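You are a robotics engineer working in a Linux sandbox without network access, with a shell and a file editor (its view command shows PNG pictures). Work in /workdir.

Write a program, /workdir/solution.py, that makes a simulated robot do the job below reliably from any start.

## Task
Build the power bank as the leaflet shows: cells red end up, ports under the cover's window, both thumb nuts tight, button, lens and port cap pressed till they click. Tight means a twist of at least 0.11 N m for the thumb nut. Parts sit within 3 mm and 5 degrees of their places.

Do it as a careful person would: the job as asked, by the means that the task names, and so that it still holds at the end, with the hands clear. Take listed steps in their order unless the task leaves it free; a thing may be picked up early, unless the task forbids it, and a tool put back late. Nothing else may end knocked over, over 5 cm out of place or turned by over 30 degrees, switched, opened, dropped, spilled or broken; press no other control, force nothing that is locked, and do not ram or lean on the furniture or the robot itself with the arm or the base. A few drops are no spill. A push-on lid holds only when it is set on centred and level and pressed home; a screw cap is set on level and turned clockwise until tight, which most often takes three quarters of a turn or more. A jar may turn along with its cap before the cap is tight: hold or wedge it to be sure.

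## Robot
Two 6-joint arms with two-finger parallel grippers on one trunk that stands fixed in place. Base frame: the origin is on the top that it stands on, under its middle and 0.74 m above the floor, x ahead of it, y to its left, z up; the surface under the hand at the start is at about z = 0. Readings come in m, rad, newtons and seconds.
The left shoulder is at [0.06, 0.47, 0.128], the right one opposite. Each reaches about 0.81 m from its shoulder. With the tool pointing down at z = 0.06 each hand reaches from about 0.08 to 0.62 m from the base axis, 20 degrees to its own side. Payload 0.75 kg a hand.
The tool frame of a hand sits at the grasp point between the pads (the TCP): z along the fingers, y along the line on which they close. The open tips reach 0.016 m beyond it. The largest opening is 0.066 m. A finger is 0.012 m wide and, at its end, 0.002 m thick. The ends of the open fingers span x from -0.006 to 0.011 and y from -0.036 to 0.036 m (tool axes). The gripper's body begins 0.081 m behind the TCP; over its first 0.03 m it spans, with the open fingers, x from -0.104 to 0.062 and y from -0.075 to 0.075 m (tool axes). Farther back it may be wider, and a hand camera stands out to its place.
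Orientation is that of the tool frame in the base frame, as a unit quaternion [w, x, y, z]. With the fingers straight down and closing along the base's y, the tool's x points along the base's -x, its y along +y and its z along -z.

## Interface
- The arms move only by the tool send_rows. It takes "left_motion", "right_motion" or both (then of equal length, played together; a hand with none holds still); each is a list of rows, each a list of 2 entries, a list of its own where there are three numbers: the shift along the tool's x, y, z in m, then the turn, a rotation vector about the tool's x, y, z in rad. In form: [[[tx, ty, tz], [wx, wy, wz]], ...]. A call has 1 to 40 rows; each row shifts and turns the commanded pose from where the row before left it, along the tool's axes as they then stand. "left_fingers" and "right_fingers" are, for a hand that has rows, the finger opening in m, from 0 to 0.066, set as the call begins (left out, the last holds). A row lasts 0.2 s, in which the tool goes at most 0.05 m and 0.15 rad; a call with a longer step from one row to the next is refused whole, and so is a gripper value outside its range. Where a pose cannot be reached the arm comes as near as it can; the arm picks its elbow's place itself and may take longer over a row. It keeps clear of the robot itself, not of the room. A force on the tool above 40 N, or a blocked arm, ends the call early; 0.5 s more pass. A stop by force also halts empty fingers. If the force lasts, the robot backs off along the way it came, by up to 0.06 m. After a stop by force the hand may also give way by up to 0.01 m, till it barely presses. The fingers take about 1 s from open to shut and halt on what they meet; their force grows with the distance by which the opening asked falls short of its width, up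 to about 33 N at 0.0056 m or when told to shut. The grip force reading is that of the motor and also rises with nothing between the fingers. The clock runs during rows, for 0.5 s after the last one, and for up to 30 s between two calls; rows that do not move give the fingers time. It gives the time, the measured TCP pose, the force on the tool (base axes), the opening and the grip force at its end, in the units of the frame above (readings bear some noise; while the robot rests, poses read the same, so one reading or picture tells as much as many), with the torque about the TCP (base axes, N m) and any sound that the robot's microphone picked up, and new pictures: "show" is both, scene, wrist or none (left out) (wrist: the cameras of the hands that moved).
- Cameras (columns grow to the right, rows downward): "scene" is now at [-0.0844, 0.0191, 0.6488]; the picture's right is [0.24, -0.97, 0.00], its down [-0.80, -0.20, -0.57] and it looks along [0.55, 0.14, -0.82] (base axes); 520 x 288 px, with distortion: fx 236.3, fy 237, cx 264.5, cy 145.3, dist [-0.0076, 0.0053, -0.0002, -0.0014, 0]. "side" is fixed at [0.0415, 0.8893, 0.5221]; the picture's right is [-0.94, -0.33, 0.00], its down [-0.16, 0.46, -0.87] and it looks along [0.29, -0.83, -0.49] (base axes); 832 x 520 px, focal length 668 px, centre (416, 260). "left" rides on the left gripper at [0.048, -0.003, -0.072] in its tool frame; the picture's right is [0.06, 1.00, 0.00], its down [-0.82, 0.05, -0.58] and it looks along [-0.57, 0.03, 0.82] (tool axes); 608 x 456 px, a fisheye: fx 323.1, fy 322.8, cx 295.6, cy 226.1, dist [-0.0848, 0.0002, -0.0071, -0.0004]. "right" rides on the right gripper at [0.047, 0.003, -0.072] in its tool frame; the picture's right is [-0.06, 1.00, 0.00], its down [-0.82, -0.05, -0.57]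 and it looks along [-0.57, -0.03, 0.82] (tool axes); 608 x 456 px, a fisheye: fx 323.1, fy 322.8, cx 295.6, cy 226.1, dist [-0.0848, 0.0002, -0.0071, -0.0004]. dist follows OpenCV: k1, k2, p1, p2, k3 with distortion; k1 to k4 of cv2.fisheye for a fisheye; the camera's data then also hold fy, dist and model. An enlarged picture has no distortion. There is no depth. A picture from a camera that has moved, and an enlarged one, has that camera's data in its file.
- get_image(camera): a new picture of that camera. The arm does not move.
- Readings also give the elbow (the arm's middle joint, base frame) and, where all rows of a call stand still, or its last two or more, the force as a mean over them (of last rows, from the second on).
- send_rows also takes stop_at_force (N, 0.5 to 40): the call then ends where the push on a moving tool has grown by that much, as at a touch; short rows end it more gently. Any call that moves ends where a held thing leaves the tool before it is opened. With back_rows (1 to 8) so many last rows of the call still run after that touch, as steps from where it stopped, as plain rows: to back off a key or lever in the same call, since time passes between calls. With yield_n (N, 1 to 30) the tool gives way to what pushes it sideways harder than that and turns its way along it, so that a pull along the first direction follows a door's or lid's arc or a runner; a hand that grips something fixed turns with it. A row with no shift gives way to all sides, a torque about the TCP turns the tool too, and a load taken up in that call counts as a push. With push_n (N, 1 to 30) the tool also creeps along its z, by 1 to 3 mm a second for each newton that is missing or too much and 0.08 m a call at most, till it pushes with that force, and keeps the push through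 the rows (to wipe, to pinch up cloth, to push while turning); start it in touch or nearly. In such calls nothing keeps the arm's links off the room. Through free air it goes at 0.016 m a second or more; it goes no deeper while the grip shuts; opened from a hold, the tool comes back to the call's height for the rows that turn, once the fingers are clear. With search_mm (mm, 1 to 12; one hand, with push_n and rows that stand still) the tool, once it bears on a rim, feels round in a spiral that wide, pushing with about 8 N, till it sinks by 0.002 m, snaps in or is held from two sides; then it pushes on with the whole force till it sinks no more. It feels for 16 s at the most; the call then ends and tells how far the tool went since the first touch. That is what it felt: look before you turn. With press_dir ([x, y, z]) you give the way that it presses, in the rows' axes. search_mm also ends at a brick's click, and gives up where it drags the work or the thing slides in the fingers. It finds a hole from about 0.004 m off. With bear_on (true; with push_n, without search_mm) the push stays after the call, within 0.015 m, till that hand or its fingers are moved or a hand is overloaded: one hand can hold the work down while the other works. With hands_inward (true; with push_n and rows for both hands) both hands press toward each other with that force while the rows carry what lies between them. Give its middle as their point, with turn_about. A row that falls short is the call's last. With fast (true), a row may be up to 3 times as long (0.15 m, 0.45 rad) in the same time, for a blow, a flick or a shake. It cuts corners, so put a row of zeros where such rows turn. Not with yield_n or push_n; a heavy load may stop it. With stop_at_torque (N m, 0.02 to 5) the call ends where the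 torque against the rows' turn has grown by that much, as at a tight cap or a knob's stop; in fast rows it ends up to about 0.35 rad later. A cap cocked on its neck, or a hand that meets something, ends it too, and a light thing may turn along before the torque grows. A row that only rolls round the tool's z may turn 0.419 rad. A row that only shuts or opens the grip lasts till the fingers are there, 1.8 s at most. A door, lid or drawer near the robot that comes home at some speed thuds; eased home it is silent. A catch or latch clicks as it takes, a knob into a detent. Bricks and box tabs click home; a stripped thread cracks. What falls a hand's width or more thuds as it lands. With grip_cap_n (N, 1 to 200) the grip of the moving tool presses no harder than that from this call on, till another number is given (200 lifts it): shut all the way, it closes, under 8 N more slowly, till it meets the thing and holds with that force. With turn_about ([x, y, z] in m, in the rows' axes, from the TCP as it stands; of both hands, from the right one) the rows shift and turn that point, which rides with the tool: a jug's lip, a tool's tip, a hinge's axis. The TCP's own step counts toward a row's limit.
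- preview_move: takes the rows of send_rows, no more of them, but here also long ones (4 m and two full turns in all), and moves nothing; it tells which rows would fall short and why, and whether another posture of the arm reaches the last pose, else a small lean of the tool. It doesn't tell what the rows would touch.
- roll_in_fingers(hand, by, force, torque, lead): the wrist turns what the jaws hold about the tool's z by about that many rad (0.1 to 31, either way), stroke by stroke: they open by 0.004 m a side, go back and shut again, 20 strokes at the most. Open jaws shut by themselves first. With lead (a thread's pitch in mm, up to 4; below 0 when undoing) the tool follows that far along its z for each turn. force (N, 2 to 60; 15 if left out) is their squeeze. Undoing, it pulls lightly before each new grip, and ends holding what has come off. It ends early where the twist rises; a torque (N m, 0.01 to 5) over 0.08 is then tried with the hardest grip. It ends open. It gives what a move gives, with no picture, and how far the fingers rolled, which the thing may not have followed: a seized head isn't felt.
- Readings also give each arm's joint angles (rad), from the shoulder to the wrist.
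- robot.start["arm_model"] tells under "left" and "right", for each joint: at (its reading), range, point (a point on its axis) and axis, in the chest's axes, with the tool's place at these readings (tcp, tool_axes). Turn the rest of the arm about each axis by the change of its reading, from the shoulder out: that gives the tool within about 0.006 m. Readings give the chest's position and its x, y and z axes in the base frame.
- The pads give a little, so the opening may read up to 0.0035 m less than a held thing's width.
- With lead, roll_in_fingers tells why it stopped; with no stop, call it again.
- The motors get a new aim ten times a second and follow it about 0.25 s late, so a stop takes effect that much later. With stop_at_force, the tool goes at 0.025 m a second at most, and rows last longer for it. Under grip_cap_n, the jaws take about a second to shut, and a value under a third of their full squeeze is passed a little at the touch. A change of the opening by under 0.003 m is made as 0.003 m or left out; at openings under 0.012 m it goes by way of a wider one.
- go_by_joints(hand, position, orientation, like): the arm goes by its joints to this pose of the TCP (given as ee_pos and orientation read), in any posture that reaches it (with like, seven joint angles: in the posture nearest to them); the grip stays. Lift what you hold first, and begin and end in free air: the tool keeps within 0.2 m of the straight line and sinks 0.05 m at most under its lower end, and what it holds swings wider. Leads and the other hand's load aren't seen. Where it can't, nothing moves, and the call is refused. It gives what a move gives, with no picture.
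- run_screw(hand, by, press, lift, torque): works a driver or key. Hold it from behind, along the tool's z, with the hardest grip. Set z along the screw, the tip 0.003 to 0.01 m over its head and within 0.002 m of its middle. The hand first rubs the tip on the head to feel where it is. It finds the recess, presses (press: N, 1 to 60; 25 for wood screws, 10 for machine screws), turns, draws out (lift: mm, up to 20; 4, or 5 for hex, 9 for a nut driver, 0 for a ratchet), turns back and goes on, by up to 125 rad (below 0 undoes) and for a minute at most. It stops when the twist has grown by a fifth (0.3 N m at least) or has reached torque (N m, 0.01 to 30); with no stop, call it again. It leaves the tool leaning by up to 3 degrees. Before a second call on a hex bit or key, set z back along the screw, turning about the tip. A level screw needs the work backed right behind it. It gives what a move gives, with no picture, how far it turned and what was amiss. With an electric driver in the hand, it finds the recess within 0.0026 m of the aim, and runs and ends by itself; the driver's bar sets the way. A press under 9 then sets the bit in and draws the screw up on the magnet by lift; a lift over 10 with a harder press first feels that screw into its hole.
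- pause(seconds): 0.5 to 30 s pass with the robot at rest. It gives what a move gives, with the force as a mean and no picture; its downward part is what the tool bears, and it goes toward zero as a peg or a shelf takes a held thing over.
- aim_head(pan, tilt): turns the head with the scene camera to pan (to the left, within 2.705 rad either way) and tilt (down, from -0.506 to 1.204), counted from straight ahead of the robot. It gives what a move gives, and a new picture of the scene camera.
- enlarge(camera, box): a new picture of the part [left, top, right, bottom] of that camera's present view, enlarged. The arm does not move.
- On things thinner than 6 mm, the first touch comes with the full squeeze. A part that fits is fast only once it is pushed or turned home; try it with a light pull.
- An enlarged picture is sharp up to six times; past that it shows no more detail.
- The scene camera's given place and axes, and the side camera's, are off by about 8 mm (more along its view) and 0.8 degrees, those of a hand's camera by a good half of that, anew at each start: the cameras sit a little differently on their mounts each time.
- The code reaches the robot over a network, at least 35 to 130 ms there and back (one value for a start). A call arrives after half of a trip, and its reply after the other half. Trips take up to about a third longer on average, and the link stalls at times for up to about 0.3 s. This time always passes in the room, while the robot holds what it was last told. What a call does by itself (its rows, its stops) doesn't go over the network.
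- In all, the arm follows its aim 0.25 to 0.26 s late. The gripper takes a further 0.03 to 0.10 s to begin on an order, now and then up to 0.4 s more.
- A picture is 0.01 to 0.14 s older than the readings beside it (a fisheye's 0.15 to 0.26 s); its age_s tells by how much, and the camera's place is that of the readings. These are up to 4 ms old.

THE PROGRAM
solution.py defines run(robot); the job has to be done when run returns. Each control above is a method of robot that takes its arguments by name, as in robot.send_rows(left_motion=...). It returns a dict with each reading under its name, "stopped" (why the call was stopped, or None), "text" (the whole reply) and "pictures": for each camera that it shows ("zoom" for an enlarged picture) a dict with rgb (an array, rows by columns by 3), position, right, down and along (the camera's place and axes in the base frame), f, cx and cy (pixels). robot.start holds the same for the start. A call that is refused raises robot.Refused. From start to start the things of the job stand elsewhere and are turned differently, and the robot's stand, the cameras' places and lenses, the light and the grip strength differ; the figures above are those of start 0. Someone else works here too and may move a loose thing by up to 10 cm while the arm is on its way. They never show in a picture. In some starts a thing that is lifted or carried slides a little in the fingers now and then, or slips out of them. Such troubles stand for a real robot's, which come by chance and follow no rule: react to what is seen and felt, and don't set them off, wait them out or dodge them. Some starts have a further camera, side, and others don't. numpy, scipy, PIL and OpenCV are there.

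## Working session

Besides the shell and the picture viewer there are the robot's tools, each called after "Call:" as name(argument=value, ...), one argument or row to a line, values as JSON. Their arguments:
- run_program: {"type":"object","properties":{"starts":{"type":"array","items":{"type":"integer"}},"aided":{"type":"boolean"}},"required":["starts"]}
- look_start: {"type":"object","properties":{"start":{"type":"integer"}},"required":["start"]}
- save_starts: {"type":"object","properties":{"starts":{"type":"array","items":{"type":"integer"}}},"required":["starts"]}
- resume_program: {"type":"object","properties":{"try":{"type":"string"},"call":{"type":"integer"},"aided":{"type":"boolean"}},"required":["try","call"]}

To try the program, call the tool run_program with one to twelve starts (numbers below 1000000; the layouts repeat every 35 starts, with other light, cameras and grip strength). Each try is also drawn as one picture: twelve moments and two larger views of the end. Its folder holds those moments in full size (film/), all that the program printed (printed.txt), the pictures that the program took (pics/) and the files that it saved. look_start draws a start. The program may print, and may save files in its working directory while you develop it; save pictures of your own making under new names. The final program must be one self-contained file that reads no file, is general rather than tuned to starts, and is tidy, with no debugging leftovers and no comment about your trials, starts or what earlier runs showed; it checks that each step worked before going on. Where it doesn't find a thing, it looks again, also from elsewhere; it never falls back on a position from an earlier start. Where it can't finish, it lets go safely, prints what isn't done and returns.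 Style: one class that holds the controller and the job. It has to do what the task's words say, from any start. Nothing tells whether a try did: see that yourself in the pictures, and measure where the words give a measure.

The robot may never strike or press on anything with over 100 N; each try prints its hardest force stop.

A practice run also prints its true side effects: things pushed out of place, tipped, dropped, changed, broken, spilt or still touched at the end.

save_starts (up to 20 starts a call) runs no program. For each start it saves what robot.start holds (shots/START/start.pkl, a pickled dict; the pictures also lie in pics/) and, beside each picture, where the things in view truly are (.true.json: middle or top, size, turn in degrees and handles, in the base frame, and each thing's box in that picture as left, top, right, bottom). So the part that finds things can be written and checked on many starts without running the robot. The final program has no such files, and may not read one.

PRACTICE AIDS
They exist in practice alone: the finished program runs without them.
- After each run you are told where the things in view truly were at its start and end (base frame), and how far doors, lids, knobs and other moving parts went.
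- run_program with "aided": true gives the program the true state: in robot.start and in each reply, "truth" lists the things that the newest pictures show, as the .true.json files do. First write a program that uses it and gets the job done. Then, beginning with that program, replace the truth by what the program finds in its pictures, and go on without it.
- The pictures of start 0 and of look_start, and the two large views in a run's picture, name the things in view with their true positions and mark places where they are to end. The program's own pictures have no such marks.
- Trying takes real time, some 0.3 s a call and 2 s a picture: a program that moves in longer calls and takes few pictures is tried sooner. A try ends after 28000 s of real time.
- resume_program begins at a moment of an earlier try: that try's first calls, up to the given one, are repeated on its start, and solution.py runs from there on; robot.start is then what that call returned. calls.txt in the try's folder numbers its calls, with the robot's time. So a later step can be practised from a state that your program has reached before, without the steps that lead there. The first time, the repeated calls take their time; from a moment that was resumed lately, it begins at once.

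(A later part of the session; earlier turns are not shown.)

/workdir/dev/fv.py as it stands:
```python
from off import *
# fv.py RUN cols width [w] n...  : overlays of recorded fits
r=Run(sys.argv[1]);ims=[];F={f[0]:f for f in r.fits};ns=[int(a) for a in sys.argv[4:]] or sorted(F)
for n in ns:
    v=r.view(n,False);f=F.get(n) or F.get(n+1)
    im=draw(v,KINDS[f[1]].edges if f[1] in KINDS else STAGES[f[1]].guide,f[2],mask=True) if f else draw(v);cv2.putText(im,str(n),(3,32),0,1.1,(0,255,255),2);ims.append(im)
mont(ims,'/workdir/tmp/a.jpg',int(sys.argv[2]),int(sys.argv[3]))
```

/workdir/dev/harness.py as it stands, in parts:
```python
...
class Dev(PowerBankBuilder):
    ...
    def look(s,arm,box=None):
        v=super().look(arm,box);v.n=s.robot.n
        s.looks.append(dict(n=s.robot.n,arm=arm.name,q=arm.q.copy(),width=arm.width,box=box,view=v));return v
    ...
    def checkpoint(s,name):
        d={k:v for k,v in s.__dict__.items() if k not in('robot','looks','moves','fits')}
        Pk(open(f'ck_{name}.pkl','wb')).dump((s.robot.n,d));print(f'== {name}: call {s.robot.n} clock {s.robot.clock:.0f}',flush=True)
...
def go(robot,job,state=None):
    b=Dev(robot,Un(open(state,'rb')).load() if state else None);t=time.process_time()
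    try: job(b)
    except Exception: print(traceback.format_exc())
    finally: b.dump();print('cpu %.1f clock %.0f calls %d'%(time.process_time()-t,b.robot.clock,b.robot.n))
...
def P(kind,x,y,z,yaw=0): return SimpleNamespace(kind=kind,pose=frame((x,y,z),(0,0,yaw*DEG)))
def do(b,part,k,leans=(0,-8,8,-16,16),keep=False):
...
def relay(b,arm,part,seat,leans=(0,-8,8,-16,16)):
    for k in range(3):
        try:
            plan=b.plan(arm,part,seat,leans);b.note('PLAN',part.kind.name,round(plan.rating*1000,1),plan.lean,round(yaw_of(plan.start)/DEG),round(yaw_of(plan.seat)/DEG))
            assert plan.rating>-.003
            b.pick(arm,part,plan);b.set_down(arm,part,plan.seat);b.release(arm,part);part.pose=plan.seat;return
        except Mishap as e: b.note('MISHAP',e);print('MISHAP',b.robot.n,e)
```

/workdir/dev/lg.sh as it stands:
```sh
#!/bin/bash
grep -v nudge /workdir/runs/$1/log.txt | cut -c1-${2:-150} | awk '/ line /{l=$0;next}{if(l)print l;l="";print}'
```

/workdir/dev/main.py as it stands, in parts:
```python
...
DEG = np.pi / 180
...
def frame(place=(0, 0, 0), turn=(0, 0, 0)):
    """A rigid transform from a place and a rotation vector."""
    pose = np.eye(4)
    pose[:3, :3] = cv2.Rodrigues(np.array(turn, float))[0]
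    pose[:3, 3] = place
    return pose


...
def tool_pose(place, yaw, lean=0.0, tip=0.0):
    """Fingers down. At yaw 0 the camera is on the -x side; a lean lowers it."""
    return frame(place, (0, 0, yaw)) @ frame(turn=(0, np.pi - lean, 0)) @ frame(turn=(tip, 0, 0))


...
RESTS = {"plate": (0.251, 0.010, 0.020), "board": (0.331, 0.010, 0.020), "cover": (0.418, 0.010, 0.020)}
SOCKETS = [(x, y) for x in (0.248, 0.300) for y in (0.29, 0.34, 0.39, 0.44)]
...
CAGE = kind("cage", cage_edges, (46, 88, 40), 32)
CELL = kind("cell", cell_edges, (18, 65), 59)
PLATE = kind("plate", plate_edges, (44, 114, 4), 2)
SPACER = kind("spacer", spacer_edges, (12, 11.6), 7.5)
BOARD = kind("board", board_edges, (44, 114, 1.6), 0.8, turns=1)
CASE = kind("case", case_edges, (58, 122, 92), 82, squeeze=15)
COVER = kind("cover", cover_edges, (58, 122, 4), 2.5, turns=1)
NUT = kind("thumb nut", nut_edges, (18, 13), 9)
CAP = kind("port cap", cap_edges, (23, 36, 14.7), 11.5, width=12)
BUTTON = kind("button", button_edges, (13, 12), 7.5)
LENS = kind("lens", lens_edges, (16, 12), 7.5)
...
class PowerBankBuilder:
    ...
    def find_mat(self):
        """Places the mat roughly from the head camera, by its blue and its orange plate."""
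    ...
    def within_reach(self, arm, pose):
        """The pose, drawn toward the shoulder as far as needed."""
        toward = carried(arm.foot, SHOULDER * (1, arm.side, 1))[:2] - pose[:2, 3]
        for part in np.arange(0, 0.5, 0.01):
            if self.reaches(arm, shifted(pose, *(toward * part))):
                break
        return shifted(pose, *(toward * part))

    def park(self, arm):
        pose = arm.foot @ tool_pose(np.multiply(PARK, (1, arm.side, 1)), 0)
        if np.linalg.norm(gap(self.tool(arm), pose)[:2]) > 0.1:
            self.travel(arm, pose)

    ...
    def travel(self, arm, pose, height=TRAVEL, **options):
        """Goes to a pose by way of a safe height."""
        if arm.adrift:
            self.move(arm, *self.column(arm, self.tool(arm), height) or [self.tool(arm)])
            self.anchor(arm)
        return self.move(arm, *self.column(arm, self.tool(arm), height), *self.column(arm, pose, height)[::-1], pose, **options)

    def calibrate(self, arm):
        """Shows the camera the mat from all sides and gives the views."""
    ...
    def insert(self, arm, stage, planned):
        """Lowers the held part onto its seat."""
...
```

```bash
cd /workdir; dev/lg.sh 022_start0 700 | tail -40
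```

```text
473 rods [  1.42   0.75   0.01  -0.     0.   -16.23] 0.56
473 inspect cover [ 1.29 -0.19  1.8   4.97  0.04  5.41] 0.28
474 PLAN thumb nut 6.3 0 90 90
478 measure thumb nut [0.06 0.04 0.06 0.06 0.3  0.  ] 0.84 0.55
480 line 0 [-0.94  0.32 -0.01] -0.1
481 at grip [-0.34  1.32  0.93 -6.97 -4.28  3.06]
482 shut 0.0167 33.3 [-0.34  1.15  1.29 -5.54 -4.69  2.47]
485 line 0 [-1.51  0.65 -0.01] -1.1
486 set [-0.57  1.5   0.75  7.02  1.15 -1.7 ] [1.6 1.8 9. ]
489 PLAN thumb nut 5.2 0 15 45
493 measure thumb nut [ 0.85  1.49  0.04  0.24  0.12 -0.  ] 0.82 0.44
495 line 0 [-0.4   0.54 -0.  ] -0.9
496 at grip [ 0.12 -0.96 -0.94 -0.91 -5.37  1.29]
497 shut 0.0163 32.6 [ 0.28 -1.12 -0.62 -0.87 -5.75  1.43]
502 held thumb nut [ 0.16  0.85  0.86 23.02 -1.19  0.06] 0.63 pad [ 0.43  0.15 -0.24]
503 guide [ 0.58 -0.09  0.    0.    0.   -3.04] 0.08 24
510 line 6 [-0.17  0.22  0.03] 2.3
511 low [  0.97  -0.34  17.72 -16.89 -10.56   5.73] [-8.7  8.6  6.7]
512 low [  1.36  -0.32  17.77 -17.4  -10.74   5.1 ] [-3.8  3.3  6.9]
513 low [  1.48  -0.37  17.77 -18.01 -10.46   4.09] [-5.2  6.7  5.6]
514 low [  1.82  -0.45  17.82 -17.28 -11.36   3.74] [-3.8  4.7  7.4]
  [518] stopped: the grip shut on nothing
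518 TEXT {'heard': 'thud'} clock: 686.6 | heard: thud | fingers rolled: 2.618 | strokes: 2 | stopped: the grip shut on nothing
518 roll [    2.       2.44    14.28    45.26   -42.08 -1364.22] [ 1.7 -1.7  0.7] 0.0 [0.14, 0.04, 0.02]
  [521] stopped: the jaws are shut, and hold nothing
521 TEXT {} clock: 688.8 | fingers rolled: 0.0 | strokes: 0 | stopped: the jaws are shut, and hold nothing
521 roll [    1.97     2.57    14.26    45.32   -42.29 -1364.14] [ 0.9 -1.5  0.9] 0.0 [0.09, 0.08, -0.04]
```

```bash
cd /workdir; ls runs/022_start0; sed -n '1,6p;378,386p;408,414p' runs/022_start0/calls.txt | cut -c1-220; echo; sed -n '378,386p;408,414p' runs/021_start0/calls.txt | cut -c1-220; grep -n stopped runs/022_start0/calls.txt | cut -c1-200
```

```text
calls.txt
ck_nuthover.pkl
ck_nuton.pkl
dev.pkl
film
film.png
log.txt
pics
printed.txt
solution.py
1 0.1 s get_image
2 0.1 s get_image
3 0.9 s send_rows
4 1.7 s go_by_joints
5 5.0 s send_rows
6 5.8 s send_rows
378 486.4 s get_image
379 486.6 s enlarge
380 487.6 s send_rows
381 488.9 s send_rows
382 490.9 s send_rows
383 492.4 s send_rows
384 493.8 s send_rows
385 496.8 s send_rows
386 497.9 s pause
408 524.4 s send_rows
409 526.4 s send_rows
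410 527.8 s send_rows
411 529.1 s send_rows
412 530.7 s send_rows
413 531.5 s send_rows
414 532.3 s go_by_joints

378 486.4 s get_image
379 486.6 s enlarge
380 487.6 s send_rows
381 488.9 s send_rows
382 490.9 s send_rows
383 492.4 s send_rows
384 493.8 s send_rows
385 496.8 s send_rows
386 497.9 s pause
408 524.4 s send_rows
409 526.4 s send_rows
410 527.8 s send_rows
411 529.6 s send_rows
412 531.2 s send_rows
413 532.0 s send_rows
414 532.8 s go_by_joints
```

View /workdir/runs/022_start0/film.png

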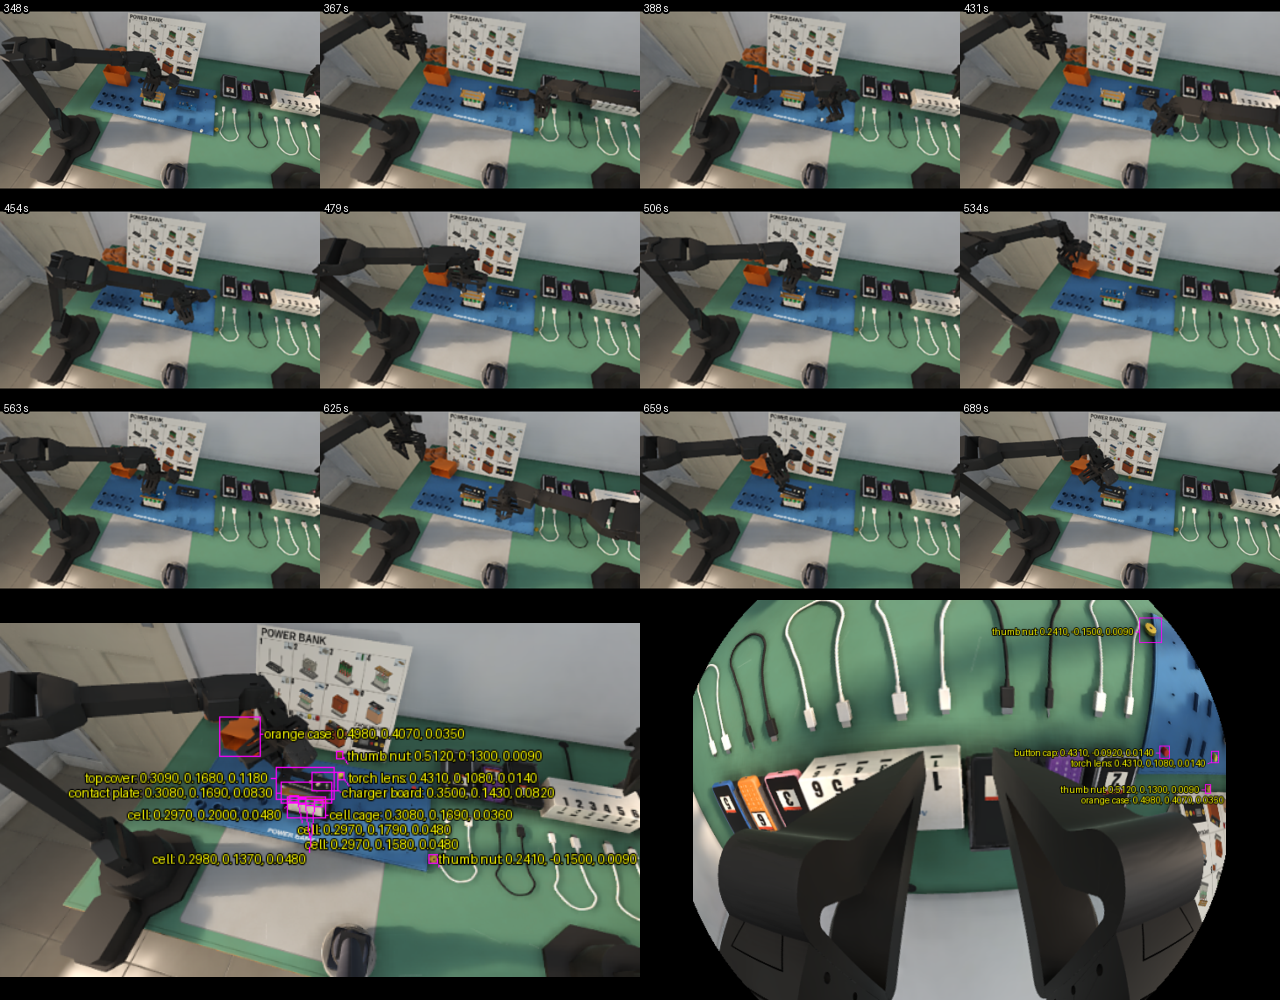

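```bash
cd /workdir/dev; python3 fv.py 022_start0 4 400 473 478 493 502 503 517 520 516
```

```text
(no output)
```

View /workdir/tmp/a.jpg

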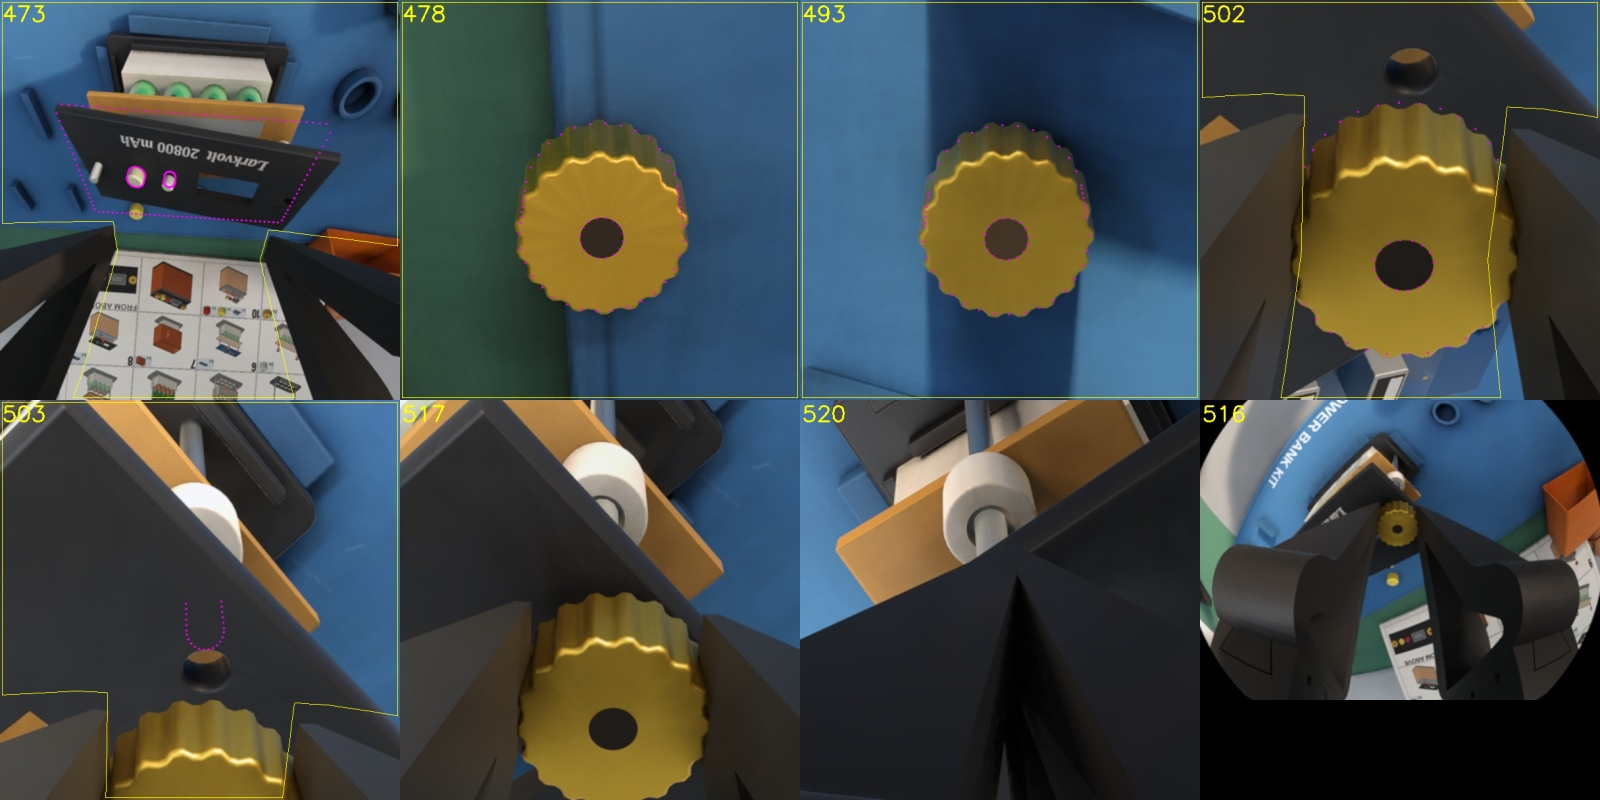

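```bash
cd /workdir
grep -n "P(" runs/016_start0/solution.py | cut -c1-400
cat > solution.py <<'E'
import sys; sys.path.insert(0,'/workdir/dev')
from harness import *
START=int(os.getcwd().split('start')[-1].split('_')[0]) if 'start' in os.getcwd() else -1
def sweep(b,arm,ys):
    for i,y in enumerate(ys):
        for lean in (-24,0,22)[::1 if i%2==0 else -1]:
            b.travel(arm,b.within_reach(arm,tool_pose((.32,y,.2),0,lean*DEG)),height=.17);b.look(arm)
def job(b):
    L,R=b.left,b.right
    print('cwd',os.getcwd()[-30:],b.find_mat())
    b.park(R);b.calibrate(L);sweep(b,L,(.09,.29,.48));b.park(L);b.calibrate(R);sweep(b,R,(-.12,));b.park(R)
    b.checkpoint('cal')
    T=[t for t in b.robot.start['truth'] if t['name']=='cell cage']
    if not T or abs(T[0]['centre'][0]-.456)+abs(T[0]['centre'][1]-.183)>.002: return
    b.parts=[P(CAGE,.456,.183,.008,-32),P(CELL,.264,.478,.008)]+[P(CELL,x,y,.0085) for x,y in SOCKETS if (x,y)!=(.248,.44)]+[P(PLATE,*RESTS['plate']),P(BOARD,*RESTS['board']),P(COVER,*RESTS['cover']),P(CASE,.413,.405,.008),P(SPACER,.325,-.149,0),P(SPACER,.215,-.084,.008),P(CAP,.376,.161,.008,59),P(LENS,.431,.108,.008),P(BUTTON,.431,-.092,.008),P(NUT,.423,-.135,.008)]
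    p=b.parts;spot=frame((.251,.01,.008))
    def via(part): b.park(L);relay(b,R,part,spot);b.park(R)
    do(b,p[0],0)
    for i,j in enumerate((5,4,3,2,1,6,7,8)): do(b,p[j],i+1)
    do(b,p[9],9)
    for i,k in ((13,10),(14,11)): via(p[i]);do(b,p[i],k)
    do(b,p[10],12);do(b,p[12],13);do(b,p[11],14,leans=(0,8,-8,16,-16,24))
    b.checkpoint('cover')
    via(p[17]);b.checkpoint('button')
def run(robot): go(robot,job)
E
```

```text
8:    b.parts=[P(CAGE,.456,.183,.008,-32)]+[P(CELL,*s,.008) for s in SOCKETS if s!=(.248,.44)]+[P(CELL,.264,.478,.008),P(PLATE,*RESTS['plate']),P(BOARD,*RESTS['board']),P(COVER,*RESTS['cover']),P(CASE,.413,.405,.008),
9:      P(SPACER,.325,-.149,0),P(SPACER,.215,-.084,.008),P(CAP,.376,.161,.008,59),P(LENS,.431,.108,.008),P(BUTTON,.431,-.092,.008)]
```

Call:
run_program(
  starts=[0,7,10,12,13,18,24,32],
  aided=true,
)

```text
start 0: the program ran to its end; ended at 464 s after 425 calls; force stops 0; side effects: bank cell6 is still touched; picture: runs/023_start0/film.png
truly, at the start (base frame, m): cell cage middle [0.456, 0.183, 0.028], turned -122.0 degrees; cell middle [0.264, 0.478, 0.041], turned 172.0 degrees; cell middle [0.248, 0.39, 0.041], turned -90.0 degrees; cell middle [0.248, 0.34, 0.041], turned -90.0 degrees; cell middle [0.248, 0.29, 0.041], turned -90.0 degrees; cell middle [0.3, 0.44, 0.041], turned -90.0 degrees; cell middle [0.3, 0.39, 0.041], turned -90.0 degrees; cell middle [0.3, 0.34, 0.041], turned -90.0 degrees; cell middle [0.3, 0.29, 0.041], turned -90.0 degrees; contact plate middle [0.251, 0.01, 0.022], turned -90.0 degrees; spacer middle [0.325, -0.149, 0.006], turned -97.0 degrees; spacer middle [0.215, -0.084, 0.014], turned 175.0 degrees; charger board middle [0.331, 0.01, 0.026], turned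 -90.0 degrees; orange case middle [0.413, 0.405, 0.054], turned -90.0 degrees; top cover middle [0.418, 0.01, 0.026], turned -90.0 degrees; thumb nut middle [0.241, -0.15, 0.009], turned -64.0 degrees
truly, at the end (base frame, m): cell cage middle [0.308, 0.188, 0.04], turned -90.0 degrees; cell middle [0.24, 0.111, 0.017], turned 170.0 degrees; cell middle [0.35, 0.101, 0.017], turned 48.0 degrees; cell middle [0.309, 0.124, 0.027], turned -126.0 degrees; cell middle [0.318, 0.198, 0.053], turned -133.0 degrees; cell middle [0.3, 0.44, 0.041], turned -90.0 degrees; cell middle [0.3, 0.39, 0.041], turned -90.0 degrees; cell middle [0.308, 0.15, 0.122], turned -124.0 degrees; cell middle [0.319, 0.156, 0.05], turned -168.0 degrees; contact plate middle [0.251, 0.01, 0.022], turned -90.0 degrees; spacer middle [0.325, -0.149, 0.006], turned -97.0 degrees; spacer middle [0.215, -0.084, 0.014], turned 175.0 degrees; charger board middle [0.336, 0.025, 0.026], turned -85.0 degrees; orange case middle [0.413, 0.405, 0.054], turned -90.0 degrees; top cover middle [0.418, 0.01, 0.026], turned -90.0 degrees; thumb nut middle [0.241, -0.15, 0.009], turned -64.0 degrees
cwd /workdir/runs/023_start0 True
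== cal: call 99 clock 103
MISHAP 425 it does not go in
Traceback (most recent call last):
  File "/workdir/dev/harness.py", line 49, in go
    try: job(b)
         ~~~^^^
  File "solution.py", line 19, in job
    for i,j in enumerate((5,4,3,2,1,6,7,8)): do(b,p[j],i+1)
                                             ~~^^^^^^^^^^^^
  File "/workdir/dev/harness.py", line 69, in do
    b.insert(arm,st,seat);b.release(arm,part);part.pose=seat;b.inspect(st);return plan
    ~~~~~~~~^^^^^^^^^^^^^
  File "/workdir/dev/main.py", line 1026, in insert
    raise Mishap("it does not go in")
main.Mishap: it does not go in

cpu 9.5 clock 464 calls 425

start 7: the program ran to its end; ended at 97 s after 98 calls; force stops 0; side effects: none; picture: runs/023_start7/film.png
truly, at the start (base frame, m): cell cage middle [0.442, 0.265, 0.028], turned -77.0 degrees; cell middle [0.278, 0.477, 0.041], turned -171.0 degrees; cell middle [0.248, 0.39, 0.041], turned -90.0 degrees; cell middle [0.248, 0.34, 0.041], turned -90.0 degrees; cell middle [0.248, 0.29, 0.041], turned -90.0 degrees; cell middle [0.3, 0.44, 0.041], turned -90.0 degrees; cell middle [0.3, 0.39, 0.041], turned -90.0 degrees; cell middle [0.3, 0.34, 0.041], turned -90.0 degrees; cell middle [0.321, 0.285, 0.041], turned -159.0 degrees; contact plate middle [0.251, 0.01, 0.022], turned -90.0 degrees; spacer middle [0.24, -0.15, 0.006], turned 0.0 degrees; spacer middle [0.312, -0.12, 0.014], turned -170.0 degrees; charger board middle [0.331, 0.01, 0.026], turned -90.0 degrees; orange case middle [0.413, 0.405, 0.054], turned -90.0 degrees; top cover middle [0.418, 0.01, 0.026], turned -90.0 degrees; thumb nut middle [0.254, -0.074, 0.015], turned 11.0 degrees
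truly, at the end (base frame, m): cell cage middle [0.442, 0.265, 0.028], turned -77.0 degrees; cell middle [0.278, 0.477, 0.041], turned -171.0 degrees; cell middle [0.248, 0.39, 0.041], turned -90.0 degrees; cell middle [0.248, 0.34, 0.041], turned -90.0 degrees; cell middle [0.248, 0.29, 0.041], turned -90.0 degrees; cell middle [0.3, 0.44, 0.041], turned -90.0 degrees; cell middle [0.3, 0.39, 0.041], turned -90.0 degrees; cell middle [0.3, 0.34, 0.041], turned -90.0 degrees; cell middle [0.321, 0.285, 0.041], turned -159.0 degrees; contact plate middle [0.251, 0.01, 0.022], turned -90.0 degrees; spacer middle [0.24, -0.15, 0.006], turned 0.0 degrees; spacer middle [0.312, -0.12, 0.014], turned -170.0 degrees; charger board middle [0.331, 0.01, 0.026], turned -90.0 degrees; orange case middle [0.413, 0.405, 0.054], turned -90.0 degrees; top cover middle [0.418, 0.01, 0.026], turned -90.0 degrees; thumb nut middle [0.254, -0.074, 0.015], turned 11.0 degrees
cwd /workdir/runs/023_start7 True
== cal: call 98 clock 97
cpu 2.7 clock 97 calls 98

start 10: the program ran to its end; ended at 102 s after 99 calls; force stops 0; side effects: none; picture: runs/023_start10/film.png
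truly, at the start (base frame, m): cell cage middle [0.425, 0.313, 0.028], turned 38.0 degrees; cell middle [0.21, 0.522, 0.041], turned 124.0 degrees; cell middle [0.248, 0.44, 0.041], turned -90.0 degrees; cell middle [0.248, 0.39, 0.041], turned -90.0 degrees; cell middle [0.248, 0.34, 0.041], turned -90.0 degrees; cell middle [0.275, 0.488, 0.041], turned 136.0 degrees; cell middle [0.3, 0.44, 0.041], turned -90.0 degrees; cell middle [0.3, 0.39, 0.041], turned -90.0 degrees; cell middle [0.3, 0.34, 0.041], turned -90.0 degrees; contact plate middle [0.251, 0.06, 0.022], turned -90.0 degrees; spacer middle [0.33, -0.1, 0.006], turned -122.0 degrees; spacer middle [0.305, -0.053, 0.014], turned -59.0 degrees; charger board middle [0.331, 0.06, 0.026], turned -90.0 degrees; orange case middle [0.413, 0.455, 0.054], turned -90.0 degrees; top cover middle [0.418, 0.06, 0.026], turned -90.0 degrees; thumb nut middle [0.224, -0.103, 0.009], turned -2.0 degrees
truly, at the end (base frame, m): cell cage middle [0.425, 0.313, 0.028], turned 38.0 degrees; cell middle [0.21, 0.522, 0.041], turned 124.0 degrees; cell middle [0.248, 0.44, 0.041], turned -90.0 degrees; cell middle [0.248, 0.39, 0.041], turned -90.0 degrees; cell middle [0.248, 0.34, 0.041], turned -90.0 degrees; cell middle [0.275, 0.488, 0.041], turned 136.0 degrees; cell middle [0.3, 0.44, 0.041], turned -90.0 degrees; cell middle [0.3, 0.39, 0.041], turned -90.0 degrees; cell middle [0.3, 0.34, 0.041], turned -90.0 degrees; contact plate middle [0.251, 0.06, 0.022], turned -90.0 degrees; spacer middle [0.33, -0.1, 0.006], turned -122.0 degrees; spacer middle [0.305, -0.053, 0.014], turned -59.0 degrees; charger board middle [0.331, 0.06, 0.026], turned -90.0 degrees; orange case middle [0.413, 0.455, 0.054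], turned -90.0 degrees; top cover middle [0.418, 0.06, 0.026], turned -90.0 degrees; thumb nut middle [0.224, -0.103, 0.009], turned -2.0 degrees
cwd /workdir/runs/023_start10 True
== cal: call 99 clock 102
cpu 2.9 clock 102 calls 99

start 12: the program ran to its end; ended at 103 s after 99 calls; force stops 0; side effects: none; picture: runs/023_start12/film.png
truly, at the start (base frame, m): cell cage middle [0.418, 0.22, 0.028], turned -90.0 degrees; cell middle [0.222, 0.4, 0.041], turned -124.0 degrees; cell middle [0.248, 0.34, 0.041], turned -90.0 degrees; cell middle [0.248, 0.29, 0.041], turned -90.0 degrees; cell middle [0.248, 0.24, 0.041], turned -90.0 degrees; cell middle [0.3, 0.39, 0.041], turned -90.0 degrees; cell middle [0.3, 0.34, 0.041], turned -90.0 degrees; cell middle [0.3, 0.29, 0.041], turned -90.0 degrees; cell middle [0.3, 0.24, 0.041], turned -90.0 degrees; contact plate middle [0.251, -0.04, 0.022], turned -90.0 degrees; spacer middle [0.208, -0.201, 0.006], turned 111.0 degrees; spacer middle [0.201, -0.134, 0.006], turned 88.0 degrees; charger board middle [0.331, -0.04, 0.026], turned -90.0 degrees; orange case middle [0.413, 0.355, 0.054], turned -90.0 degrees; top cover middle [0.418, -0.04, 0.026], turned -90.0 degrees; thumb nut middle [0.334, -0.202, 0.009], turned 179.0 degrees
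truly, at the end (base frame, m): cell cage middle [0.418, 0.22, 0.028], turned -90.0 degrees; cell middle [0.222, 0.4, 0.041], turned -124.0 degrees; cell middle [0.248, 0.34, 0.041], turned -90.0 degrees; cell middle [0.248, 0.29, 0.041], turned -90.0 degrees; cell middle [0.248, 0.24, 0.041], turned -90.0 degrees; cell middle [0.3, 0.39, 0.041], turned -90.0 degrees; cell middle [0.3, 0.34, 0.041], turned -90.0 degrees; cell middle [0.3, 0.29, 0.041], turned -90.0 degrees; cell middle [0.3, 0.24, 0.041], turned -90.0 degrees; contact plate middle [0.251, -0.04, 0.022], turned -90.0 degrees; spacer middle [0.208, -0.201, 0.006], turned 111.0 degrees; spacer middle [0.201, -0.134, 0.006], turned 88.0 degrees; charger board middle [0.331, -0.04, 0.026], turned -90.0 degrees; orange case middle [0.413, 0.355, 0.054], turned -90.0 degrees; top cover middle [0.418, -0.04, 0.026], turned -90.0 degrees; thumb nut middle [0.334, -0.202, 0.009], turned 179.0 degrees
cwd /workdir/runs/023_start12 True
== cal: call 99 clock 103
cpu 2.9 clock 103 calls 99

start 13: the program ran to its end; ended at 109 s after 99 calls; force stops 0; side effects: none; picture: runs/023_start13/film.png
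truly, at the start (base frame, m): cell cage middle [0.454, 0.426, 0.028], turned -121.0 degrees; cell middle [0.252, 0.573, 0.009], turned 0.0 degrees; cell middle [0.248, 0.44, 0.041], turned -90.0 degrees; cell middle [0.248, 0.39, 0.041], turned -90.0 degrees; cell middle [0.248, 0.34, 0.041], turned -90.0 degrees; cell middle [0.3, 0.49, 0.041], turned -90.0 degrees; cell middle [0.3, 0.44, 0.041], turned -90.0 degrees; cell middle [0.282, 0.377, 0.041], turned 167.0 degrees; cell middle [0.293, 0.305, 0.041], turned 20.0 degrees; contact plate middle [0.251, 0.06, 0.022], turned -90.0 degrees; spacer middle [0.281, -0.017, 0.014], turned -27.0 degrees; spacer middle [0.201, -0.009, 0.006], turned 90.0 degrees; charger board middle [0.331, 0.06, 0.026], turned -90.0 degrees; orange case middle [0.362, 0.444, 0.054], turned 90.0 degrees; top cover middle [0.418, 0.06, 0.026], turned -90.0 degrees; thumb nut middle [0.316, -0.082, 0.015], turned 61.0 degrees
truly, at the end (base frame, m): cell cage middle [0.454, 0.426, 0.028], turned -121.0 degrees; cell middle [0.252, 0.573, 0.009], turned 0.0 degrees; cell middle [0.248, 0.44, 0.041], turned -90.0 degrees; cell middle [0.248, 0.39, 0.041], turned -90.0 degrees; cell middle [0.248, 0.34, 0.041], turned -90.0 degrees; cell middle [0.3, 0.49, 0.041], turned -90.0 degrees; cell middle [0.3, 0.44, 0.041], turned -90.0 degrees; cell middle [0.282, 0.377, 0.041], turned 167.0 degrees; cell middle [0.293, 0.305, 0.041], turned 20.0 degrees; contact plate middle [0.251, 0.06, 0.022], turned -90.0 degrees; spacer middle [0.281, -0.017, 0.014], turned -27.0 degrees; spacer middle [0.201, -0.009, 0.006], turned 90.0 degrees; charger board middle [0.331, 0.06, 0.026], turned -90.0 degrees; orange case middle [0.362, 0.444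, 0.054], turned 90.0 degrees; top cover middle [0.418, 0.06, 0.026], turned -90.0 degrees; thumb nut middle [0.316, -0.082, 0.015], turned 61.0 degrees
cwd /workdir/runs/023_start13 True
== cal: call 99 clock 109
cpu 2.8 clock 109 calls 99

start 18: the program ran to its end; ended at 103 s after 99 calls; force stops 0; side effects: none; picture: runs/023_start18/film.png
truly, at the start (base frame, m): cell cage middle [0.345, 0.335, 0.028], turned 90.0 degrees; cell middle [0.224, 0.405, 0.041], turned -30.0 degrees; cell middle [0.248, 0.34, 0.041], turned -90.0 degrees; cell middle [0.248, 0.29, 0.041], turned -90.0 degrees; cell middle [0.248, 0.24, 0.041], turned -90.0 degrees; cell middle [0.3, 0.39, 0.041], turned -90.0 degrees; cell middle [0.3, 0.34, 0.041], turned -90.0 degrees; cell middle [0.3, 0.29, 0.041], turned -90.0 degrees; cell middle [0.334, 0.234, 0.041], turned -126.0 degrees; contact plate middle [0.251, -0.04, 0.022], turned -90.0 degrees; spacer middle [0.257, -0.129, 0.014], turned 48.0 degrees; spacer middle [0.33, -0.179, 0.014], turned -65.0 degrees; charger board middle [0.331, -0.04, 0.026], turned -90.0 degrees; orange case middle [0.413, 0.355, 0.054], turned -90.0 degrees; top cover middle [0.418, -0.04, 0.026], turned -90.0 degrees; thumb nut middle [0.197, -0.082, 0.009], turned 90.0 degrees
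truly, at the end (base frame, m): cell cage middle [0.345, 0.335, 0.028], turned 90.0 degrees; cell middle [0.224, 0.405, 0.041], turned -30.0 degrees; cell middle [0.248, 0.34, 0.041], turned -90.0 degrees; cell middle [0.248, 0.29, 0.041], turned -90.0 degrees; cell middle [0.248, 0.24, 0.041], turned -90.0 degrees; cell middle [0.3, 0.39, 0.041], turned -90.0 degrees; cell middle [0.3, 0.34, 0.041], turned -90.0 degrees; cell middle [0.3, 0.29, 0.041], turned -90.0 degrees; cell middle [0.334, 0.234, 0.041], turned -126.0 degrees; contact plate middle [0.251, -0.04, 0.022], turned -90.0 degrees; spacer middle [0.257, -0.129, 0.014], turned 48.0 degrees; spacer middle [0.33, -0.179, 0.014], turned -65.0 degrees; charger board middle [0.331, -0.04, 0.026], turned -90.0 degrees; orange case middle [0.413, 0.355, 0.054], turned -90.0 degrees; top cover middle [0.418, -0.04, 0.026], turned -90.0 degrees; thumb nut middle [0.197, -0.082, 0.009], turned 90.0 degrees
cwd /workdir/runs/023_start18 True
== cal: call 99 clock 103
cpu 2.7 clock 103 calls 99

start 24: the program ran to its end; ended at 106 s after 99 calls; force stops 0; side effects: none; picture: runs/023_start24/film.png
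truly, at the start (base frame, m): cell cage middle [0.438, 0.358, 0.028], turned 69.0 degrees; cell middle [0.218, 0.534, 0.041], turned 138.0 degrees; cell middle [0.248, 0.49, 0.041], turned -90.0 degrees; cell middle [0.248, 0.44, 0.041], turned -90.0 degrees; cell middle [0.248, 0.39, 0.041], turned -90.0 degrees; cell middle [0.3, 0.54, 0.041], turned -90.0 degrees; cell middle [0.3, 0.49, 0.041], turned -90.0 degrees; cell middle [0.3, 0.44, 0.041], turned -90.0 degrees; cell middle [0.33, 0.395, 0.041], turned 142.0 degrees; contact plate middle [0.251, 0.11, 0.022], turned -90.0 degrees; spacer middle [0.325, 0.032, 0.014], turned 36.0 degrees; spacer middle [0.32, -0.023, 0.014], turned -133.0 degrees; charger board middle [0.331, 0.11, 0.026], turned -90.0 degrees; orange case middle [0.413, 0.505, 0.054], turned -90.0 degrees; top cover middle [0.418, 0.11, 0.026], turned -90.0 degrees; thumb nut middle [0.272, -0.049, 0.008], turned 15.0 degrees
truly, at the end (base frame, m): cell cage middle [0.438, 0.358, 0.028], turned 69.0 degrees; cell middle [0.218, 0.534, 0.041], turned 138.0 degrees; cell middle [0.248, 0.49, 0.041], turned -90.0 degrees; cell middle [0.248, 0.44, 0.041], turned -90.0 degrees; cell middle [0.248, 0.39, 0.041], turned -90.0 degrees; cell middle [0.3, 0.54, 0.041], turned -90.0 degrees; cell middle [0.3, 0.49, 0.041], turned -90.0 degrees; cell middle [0.3, 0.44, 0.041], turned -90.0 degrees; cell middle [0.33, 0.395, 0.041], turned 142.0 degrees; contact plate middle [0.251, 0.11, 0.022], turned -90.0 degrees; spacer middle [0.325, 0.032, 0.014], turned 36.0 degrees; spacer middle [0.32, -0.023, 0.014], turned -133.0 degrees; charger board middle [0.331, 0.11, 0.026], turned -90.0 degrees; orange case middle [0.413, 0.505, 0.054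], turned -90.0 degrees; top cover middle [0.418, 0.11, 0.026], turned -90.0 degrees; thumb nut middle [0.272, -0.049, 0.008], turned 15.0 degrees
cwd /workdir/runs/023_start24 True
== cal: call 99 clock 106
cpu 2.7 clock 106 calls 99

start 32: the program ran to its end; ended at 104 s after 98 calls; force stops 0; side effects: none; picture: runs/023_start32/film.png
truly, at the start (base frame, m): cell cage middle [0.418, 0.27, 0.028], turned -90.0 degrees; cell middle [0.224, 0.521, 0.009], turned 0.0 degrees; cell middle [0.248, 0.39, 0.041], turned -90.0 degrees; cell middle [0.248, 0.34, 0.041], turned -90.0 degrees; cell middle [0.248, 0.29, 0.041], turned -90.0 degrees; cell middle [0.3, 0.44, 0.041], turned -90.0 degrees; cell middle [0.3, 0.39, 0.041], turned -90.0 degrees; cell middle [0.3, 0.34, 0.041], turned -90.0 degrees; cell middle [0.3, 0.29, 0.041], turned -90.0 degrees; contact plate middle [0.251, 0.01, 0.022], turned -90.0 degrees; spacer middle [0.263, -0.158, 0.006], turned -32.0 degrees; spacer middle [0.25, -0.118, 0.014], turned -138.0 degrees; charger board middle [0.331, 0.01, 0.026], turned -90.0 degrees; orange case middle [0.4, 0.393, 0.054], turned 167.0 degrees; top cover middle [0.418, 0.01, 0.026], turned -90.0 degrees; thumb nut middle [0.305, -0.149, 0.008], turned 52.0 degrees
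truly, at the end (base frame, m): cell cage middle [0.418, 0.27, 0.028], turned -90.0 degrees; cell middle [0.224, 0.521, 0.009], turned 0.0 degrees; cell middle [0.248, 0.39, 0.041], turned -90.0 degrees; cell middle [0.248, 0.34, 0.041], turned -90.0 degrees; cell middle [0.248, 0.29, 0.041], turned -90.0 degrees; cell middle [0.3, 0.44, 0.041], turned -90.0 degrees; cell middle [0.3, 0.39, 0.041], turned -90.0 degrees; cell middle [0.3, 0.34, 0.041], turned -90.0 degrees; cell middle [0.3, 0.29, 0.041], turned -90.0 degrees; contact plate middle [0.251, 0.01, 0.022], turned -90.0 degrees; spacer middle [0.263, -0.158, 0.006], turned -32.0 degrees; spacer middle [0.25, -0.118, 0.014], turned -138.0 degrees; charger board middle [0.331, 0.01, 0.026], turned -90.0 degrees; orange case middle [0.4, 0.393, 0.054], turned 167.0 degrees; top cover middle [0.418, 0.01, 0.026], turned -90.0 degrees; thumb nut middle [0.305, -0.149, 0.008], turned 52.0 degrees
cwd /workdir/runs/023_start32 True
== cal: call 98 clock 104
cpu 2.7 clock 104 calls 98
```

```bash
cd /workdir; dev/lg.sh 023_start0 130 | head -42
```

```text
99 PLAN cage 6.6 -8 -32 0
103 measure cage [ 0.12  0.    0.15  1.38 -0.8   4.68] 1.0 1.0
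105 line 0 [ 0.53 -0.38  0.01] -0.3
106 at grip [ 0.84  1.31  2.17 -0.72 -1.54 -2.6 ]
107 shut 0.0452 32.8 [ 0.82  1.35  2.32 -0.37 -1.46 -2.58]
112 held cage [ 0.38  0.09 -0.02 -3.23 -4.67 -0.25] 0.93 pad [-0.62  0.24 -2.28]
113 line 0 [ 0.25 -0.01 -0.07] -1.2
114 in [-0.51 -0.38 -4.64  5.99  1.19 -1.91] [-0.8  1.9  3.7]
115 down [-0.26 -0.5   0.3  -3.76  1.72  2.51] [  8.1 -12.6  -1.4] 0.0452
121 rods [0.12 0.1  0.2  0.   0.   0.89] 0.71
121 inspect cage [  0.68  -0.25  -0.28  -4.84 -21.1   -1.55] 0.84
121 PLAN cell 6.4 0 45 -30
125 measure cell [ 0.03  0.01  0.08 -0.87  1.15 -0.  ] 0.72 0.42
127 line 0 [-0.4  -0.06 -0.  ] 0.1
128 at grip [-1.37  0.05  0.4   0.98 -4.4  -3.2 ]
129 shut 0.0167 32.7 [-1.49  0.05  0.3   3.72 -5.38 -1.62]
134 held cell [ 0.14 -0.23  0.24 -2.05  1.38  0.  ] 0.7 pad [ 1.44  0.22 -0.57]
135 guide [-0.19 -0.61  0.04 -0.   -0.   -1.24] 0.86 29
142 line 6 [ 1.1  -0.71  0.01] 1.0
143 in [  1.37  -2.56  -0.01 -10.96   0.24   3.7 ] [-7.1  8.6  7.4]
143 JAM
148 held cell [ 0.13 -0.23  0.31 -2.61  1.46  0.  ] 0.68 pad [ 1.47  0.22 -0.64]
149 guide [-0.4  -0.48  0.04 -0.   -0.   -1.79] 0.9 30
150 line 0 [-0.37  0.22  0.01] 0.1
151 in [-0.03  0.4  -6.14  7.71  6.33  0.94] [-2.1  2.8  2.4]
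152 down [-0.3   0.55 -0.12  2.91  3.26  0.02] [ 1.  -2.2  5. ] 0.0167
158 rods [-0.21  0.14  0.34  0.    0.    0.24] 0.92
158 inspect cell [-0.22 -0.28 -0.25 -4.8  -4.96 -0.  ] 0.63
158 PLAN cell 6.4 0 75 0
162 measure cell [ 0.17  0.22  0.37  1.57 -2.38  0.  ] 0.72 0.49
165 line 1 [-0.86 -0.68  0.03] 0.5
166 at grip [ 0.89 -2.14 -0.46  6.77  7.14 -8.74]
167 shut 0.0167 33.1 [ 0.79 -2.09 -0.49  6.37  6.52 -8.46]
172 held cell [-0.17 -0.05  0.55 -2.35  7.34  0.  ] 0.74 pad [-0.79  0.26 -0.07]
173 guide [ 0.18 -0.68  0.04 -0.   -0.   -0.53] 0.97 32
180 line 6 [ 0.4  -1.96  0.04] -1.3
181 in [ 1.81 -2.25 -2.09 -6.61  8.53  7.27] [-5.6  8.4  9.7]
181 JAM
186 held cell [ -0.5    0.28  -3.82 -32.27  14.68  -0.  ] 0.3 pad [1.28 0.41 4.36]
187 guide [-0.5  -1.29  0.03  0.   -0.   -1.89] 0.5 26
191 line 3 [-0.02  0.7   0.  ] 0.9
192 in [ 1.3  -1.12 -4.95  2.6  -5.55  0.09] [-4.1  3.1  4.3]
```

```bash
cd /workdir; sed -n '/^135 /,/^143 JAM/p;/^173 /,/^181 JAM/p' runs/023_start0/log.txt | cut -c1-130; dev/lg.sh 023_start0 130 | sed -n '43,70p'; cd dev; python3 fv.py 023_start0 4 400 121 134 135 172 173 186 187 199
```

```text
135 guide [-0.19 -0.61  0.04 -0.   -0.   -1.24] 0.86 29
136 line 0 [ 2.63  2.08 -0.  ] 0.6
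137    nudge [ 0.    0.    0.   12.92 -0.13  0.  ] [-0.31 -0.33 -0.14 18.56 -7.01  2.08]
137 line 1 [ 0.11 -2.3   0.03] 0.7
138    nudge [ 0.    0.    0.   -5.15  7.    0.  ] [ 0.2  -0.25  0.28 -2.79 12.14  0.46]
138 line 2 [-1.44  0.73  0.03] 0.7
139    nudge [ 0.    0.    0.   -2.69 -5.45  0.  ] [  0.75  -0.22   0.21  -9.14 -13.6    2.26]
139 line 3 [ 2.38 -0.84  0.02] 0.8
140    nudge [0.   0.   0.   5.22 7.9  0.  ] [-0.24  0.13  0.47 16.25 14.07  0.15]
140 line 4 [-3.27 -0.27  0.05] 0.5
141    nudge [  0.     0.     0.   -10.63  -6.7    0.  ] [  0.93  -0.54  -0.21 -17.93  -1.76  -3.22]
141 line 5 [0.42 1.9  0.  ] 0.9
142    nudge [ 0.    0.    0.    5.8  -4.64  0.  ] [-0.49 -0.23 -0.22  4.96 -9.02 -0.04]
142 line 6 [ 1.1  -0.71  0.01] 1.0
143    nudge [ 0.   30.77  0.    0.    0.    0.  ] [-1.46 14.56 -0.45  5.98 -5.54 -1.86]
143 in [  1.37  -2.56  -0.01 -10.96   0.24   3.7 ] [-7.1  8.6  7.4]
143 JAM
173 guide [ 0.18 -0.68  0.04 -0.   -0.   -0.53] 0.97 32
174 line 0 [ 1.52 -0.74 -0.02] 18.1
175    nudge [ 0.   44.69  0.    2.71  5.73  0.  ] [-7.41 43.71 -4.41  5.19 12.52  2.14]
175 line 1 [1.49 1.9  0.04] 1.7
176    nudge [ 0.    4.05  0.    9.08 -1.93  0.  ] [  0.42   6.86  -0.24   6.55 -17.12  -0.03]
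176 line 2 [ 3.05 -2.89  0.04] -1.1
177    nudge [ 0.   -0.    0.    1.88 15.46  0.  ] [-0.06 -0.48  1.79  2.53 26.21  1.49]
177 line 3 [-2.29  2.54  0.05] -1.4
178    nudge [  0.    -0.     0.    -0.58 -12.76   0.  ] [  0.31  -0.63   0.09   1.85 -17.66  -0.63]
178 line 4 [ 0.26 -1.47  0.05] -1.2
179    nudge [ 0.  -0.   0.  -2.9  4.8  0. ] [ 0.29  0.56 -0.49 -5.44 12.42 -2.78]
179 line 5 [-0.78  1.8   0.03] -1.2
180    nudge [ 0.   -0.    0.    2.09 -7.05  0.  ] [ -0.54  -0.01   0.06   6.64 -13.63  -0.35]
180 line 6 [ 0.4  -1.96  0.04] -1.3
181    nudge [ 0.   26.36  0.    0.    0.    0.  ] [-1.56 14.13  0.26 -0.92 -5.82 -1.89]
181 in [ 1.81 -2.25 -2.09 -6.61  8.53  7.27] [-5.6  8.4  9.7]
181 JAM
193 down [-0.28 -1.38 -0.12 -0.04 -0.32  4.03] [ 1.3 -4.7  7.4] 0.0167
199 rods [-0.05 -0.45  0.34  0.    0.    2.13] 0.1
199 inspect cell [-0.69  0.71  1.3  16.87 -8.74  0.  ] 0.51
199 PLAN cell 6.4 0 45 0
203 measure cell [ 0.28 -0.02  0.18 -0.28 -2.9   0.  ] 0.81 0.48
205 line 0 [ 0.03  0.01 -0.01] -0.2
206 at grip [-0.9   0.49  0.13 -0.47 -5.75 -1.52]
207 shut 0.0167 32.2 [-0.82  0.47  0.62  0.35 -2.26 -1.64]
212 held cell [-0.35  0.16  0.03 -1.34 11.02  0.  ] 0.72 pad [ 1.08  0.3  -0.66]
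213 guide [-0.37 -1.29  0.05  0.   -0.   -0.97] 0.44 34
216 line 2 [-0.1   0.34  0.06] -1.8
217 in [  0.64  -1.39  -0.02 -12.64   7.84  11.2 ] [-7.6 13.1 12.9]
217 JAM
222 held cell [  0.1   -0.85  -1.79 -56.16   5.38  -0.1 ] 0.3 pad [3.31 0.42 1.24]
223 guide [ 0.26 -0.6   0.    0.    0.   -0.91] 0.15 27
225 line 1 [0.29 0.24 0.04] -1.7
226 in [-0.01 -0.37 -0.69 -4.63  2.23  9.4 ] [-6.9 11.9  9.2]
226 JAM
231 held cell [ -0.76  -0.06  -2.99 -36.63  17.93  -0.05] 0.24 pad [2.95 0.31 2.4 ]
232 guide [ 0.15  0.02 -0.   -0.    0.   -0.14] 0.15 27
238 line 5 [-0.29  0.24  0.02] -0.3
239 in [ 0.81  3.11 -3.97  8.12 12.8   3.41] [-4.1  4.3  7.6]
239 JAM
244 held cell [  0.91  -0.15  -3.71 -38.73  -7.28   0.  ] 0.28 pad [2.98 0.49 3.12]
245 guide [-0.22 -1.3   0.    0.   -0.   -1.14] 0.07 28
249 line 3 [-0.45  0.19  0.01] 0.9
250 in [-1.8   2.42 -7.24 19.74 20.61  7.1 ] [-3.6  5.2  3.8]
250 JAM
```

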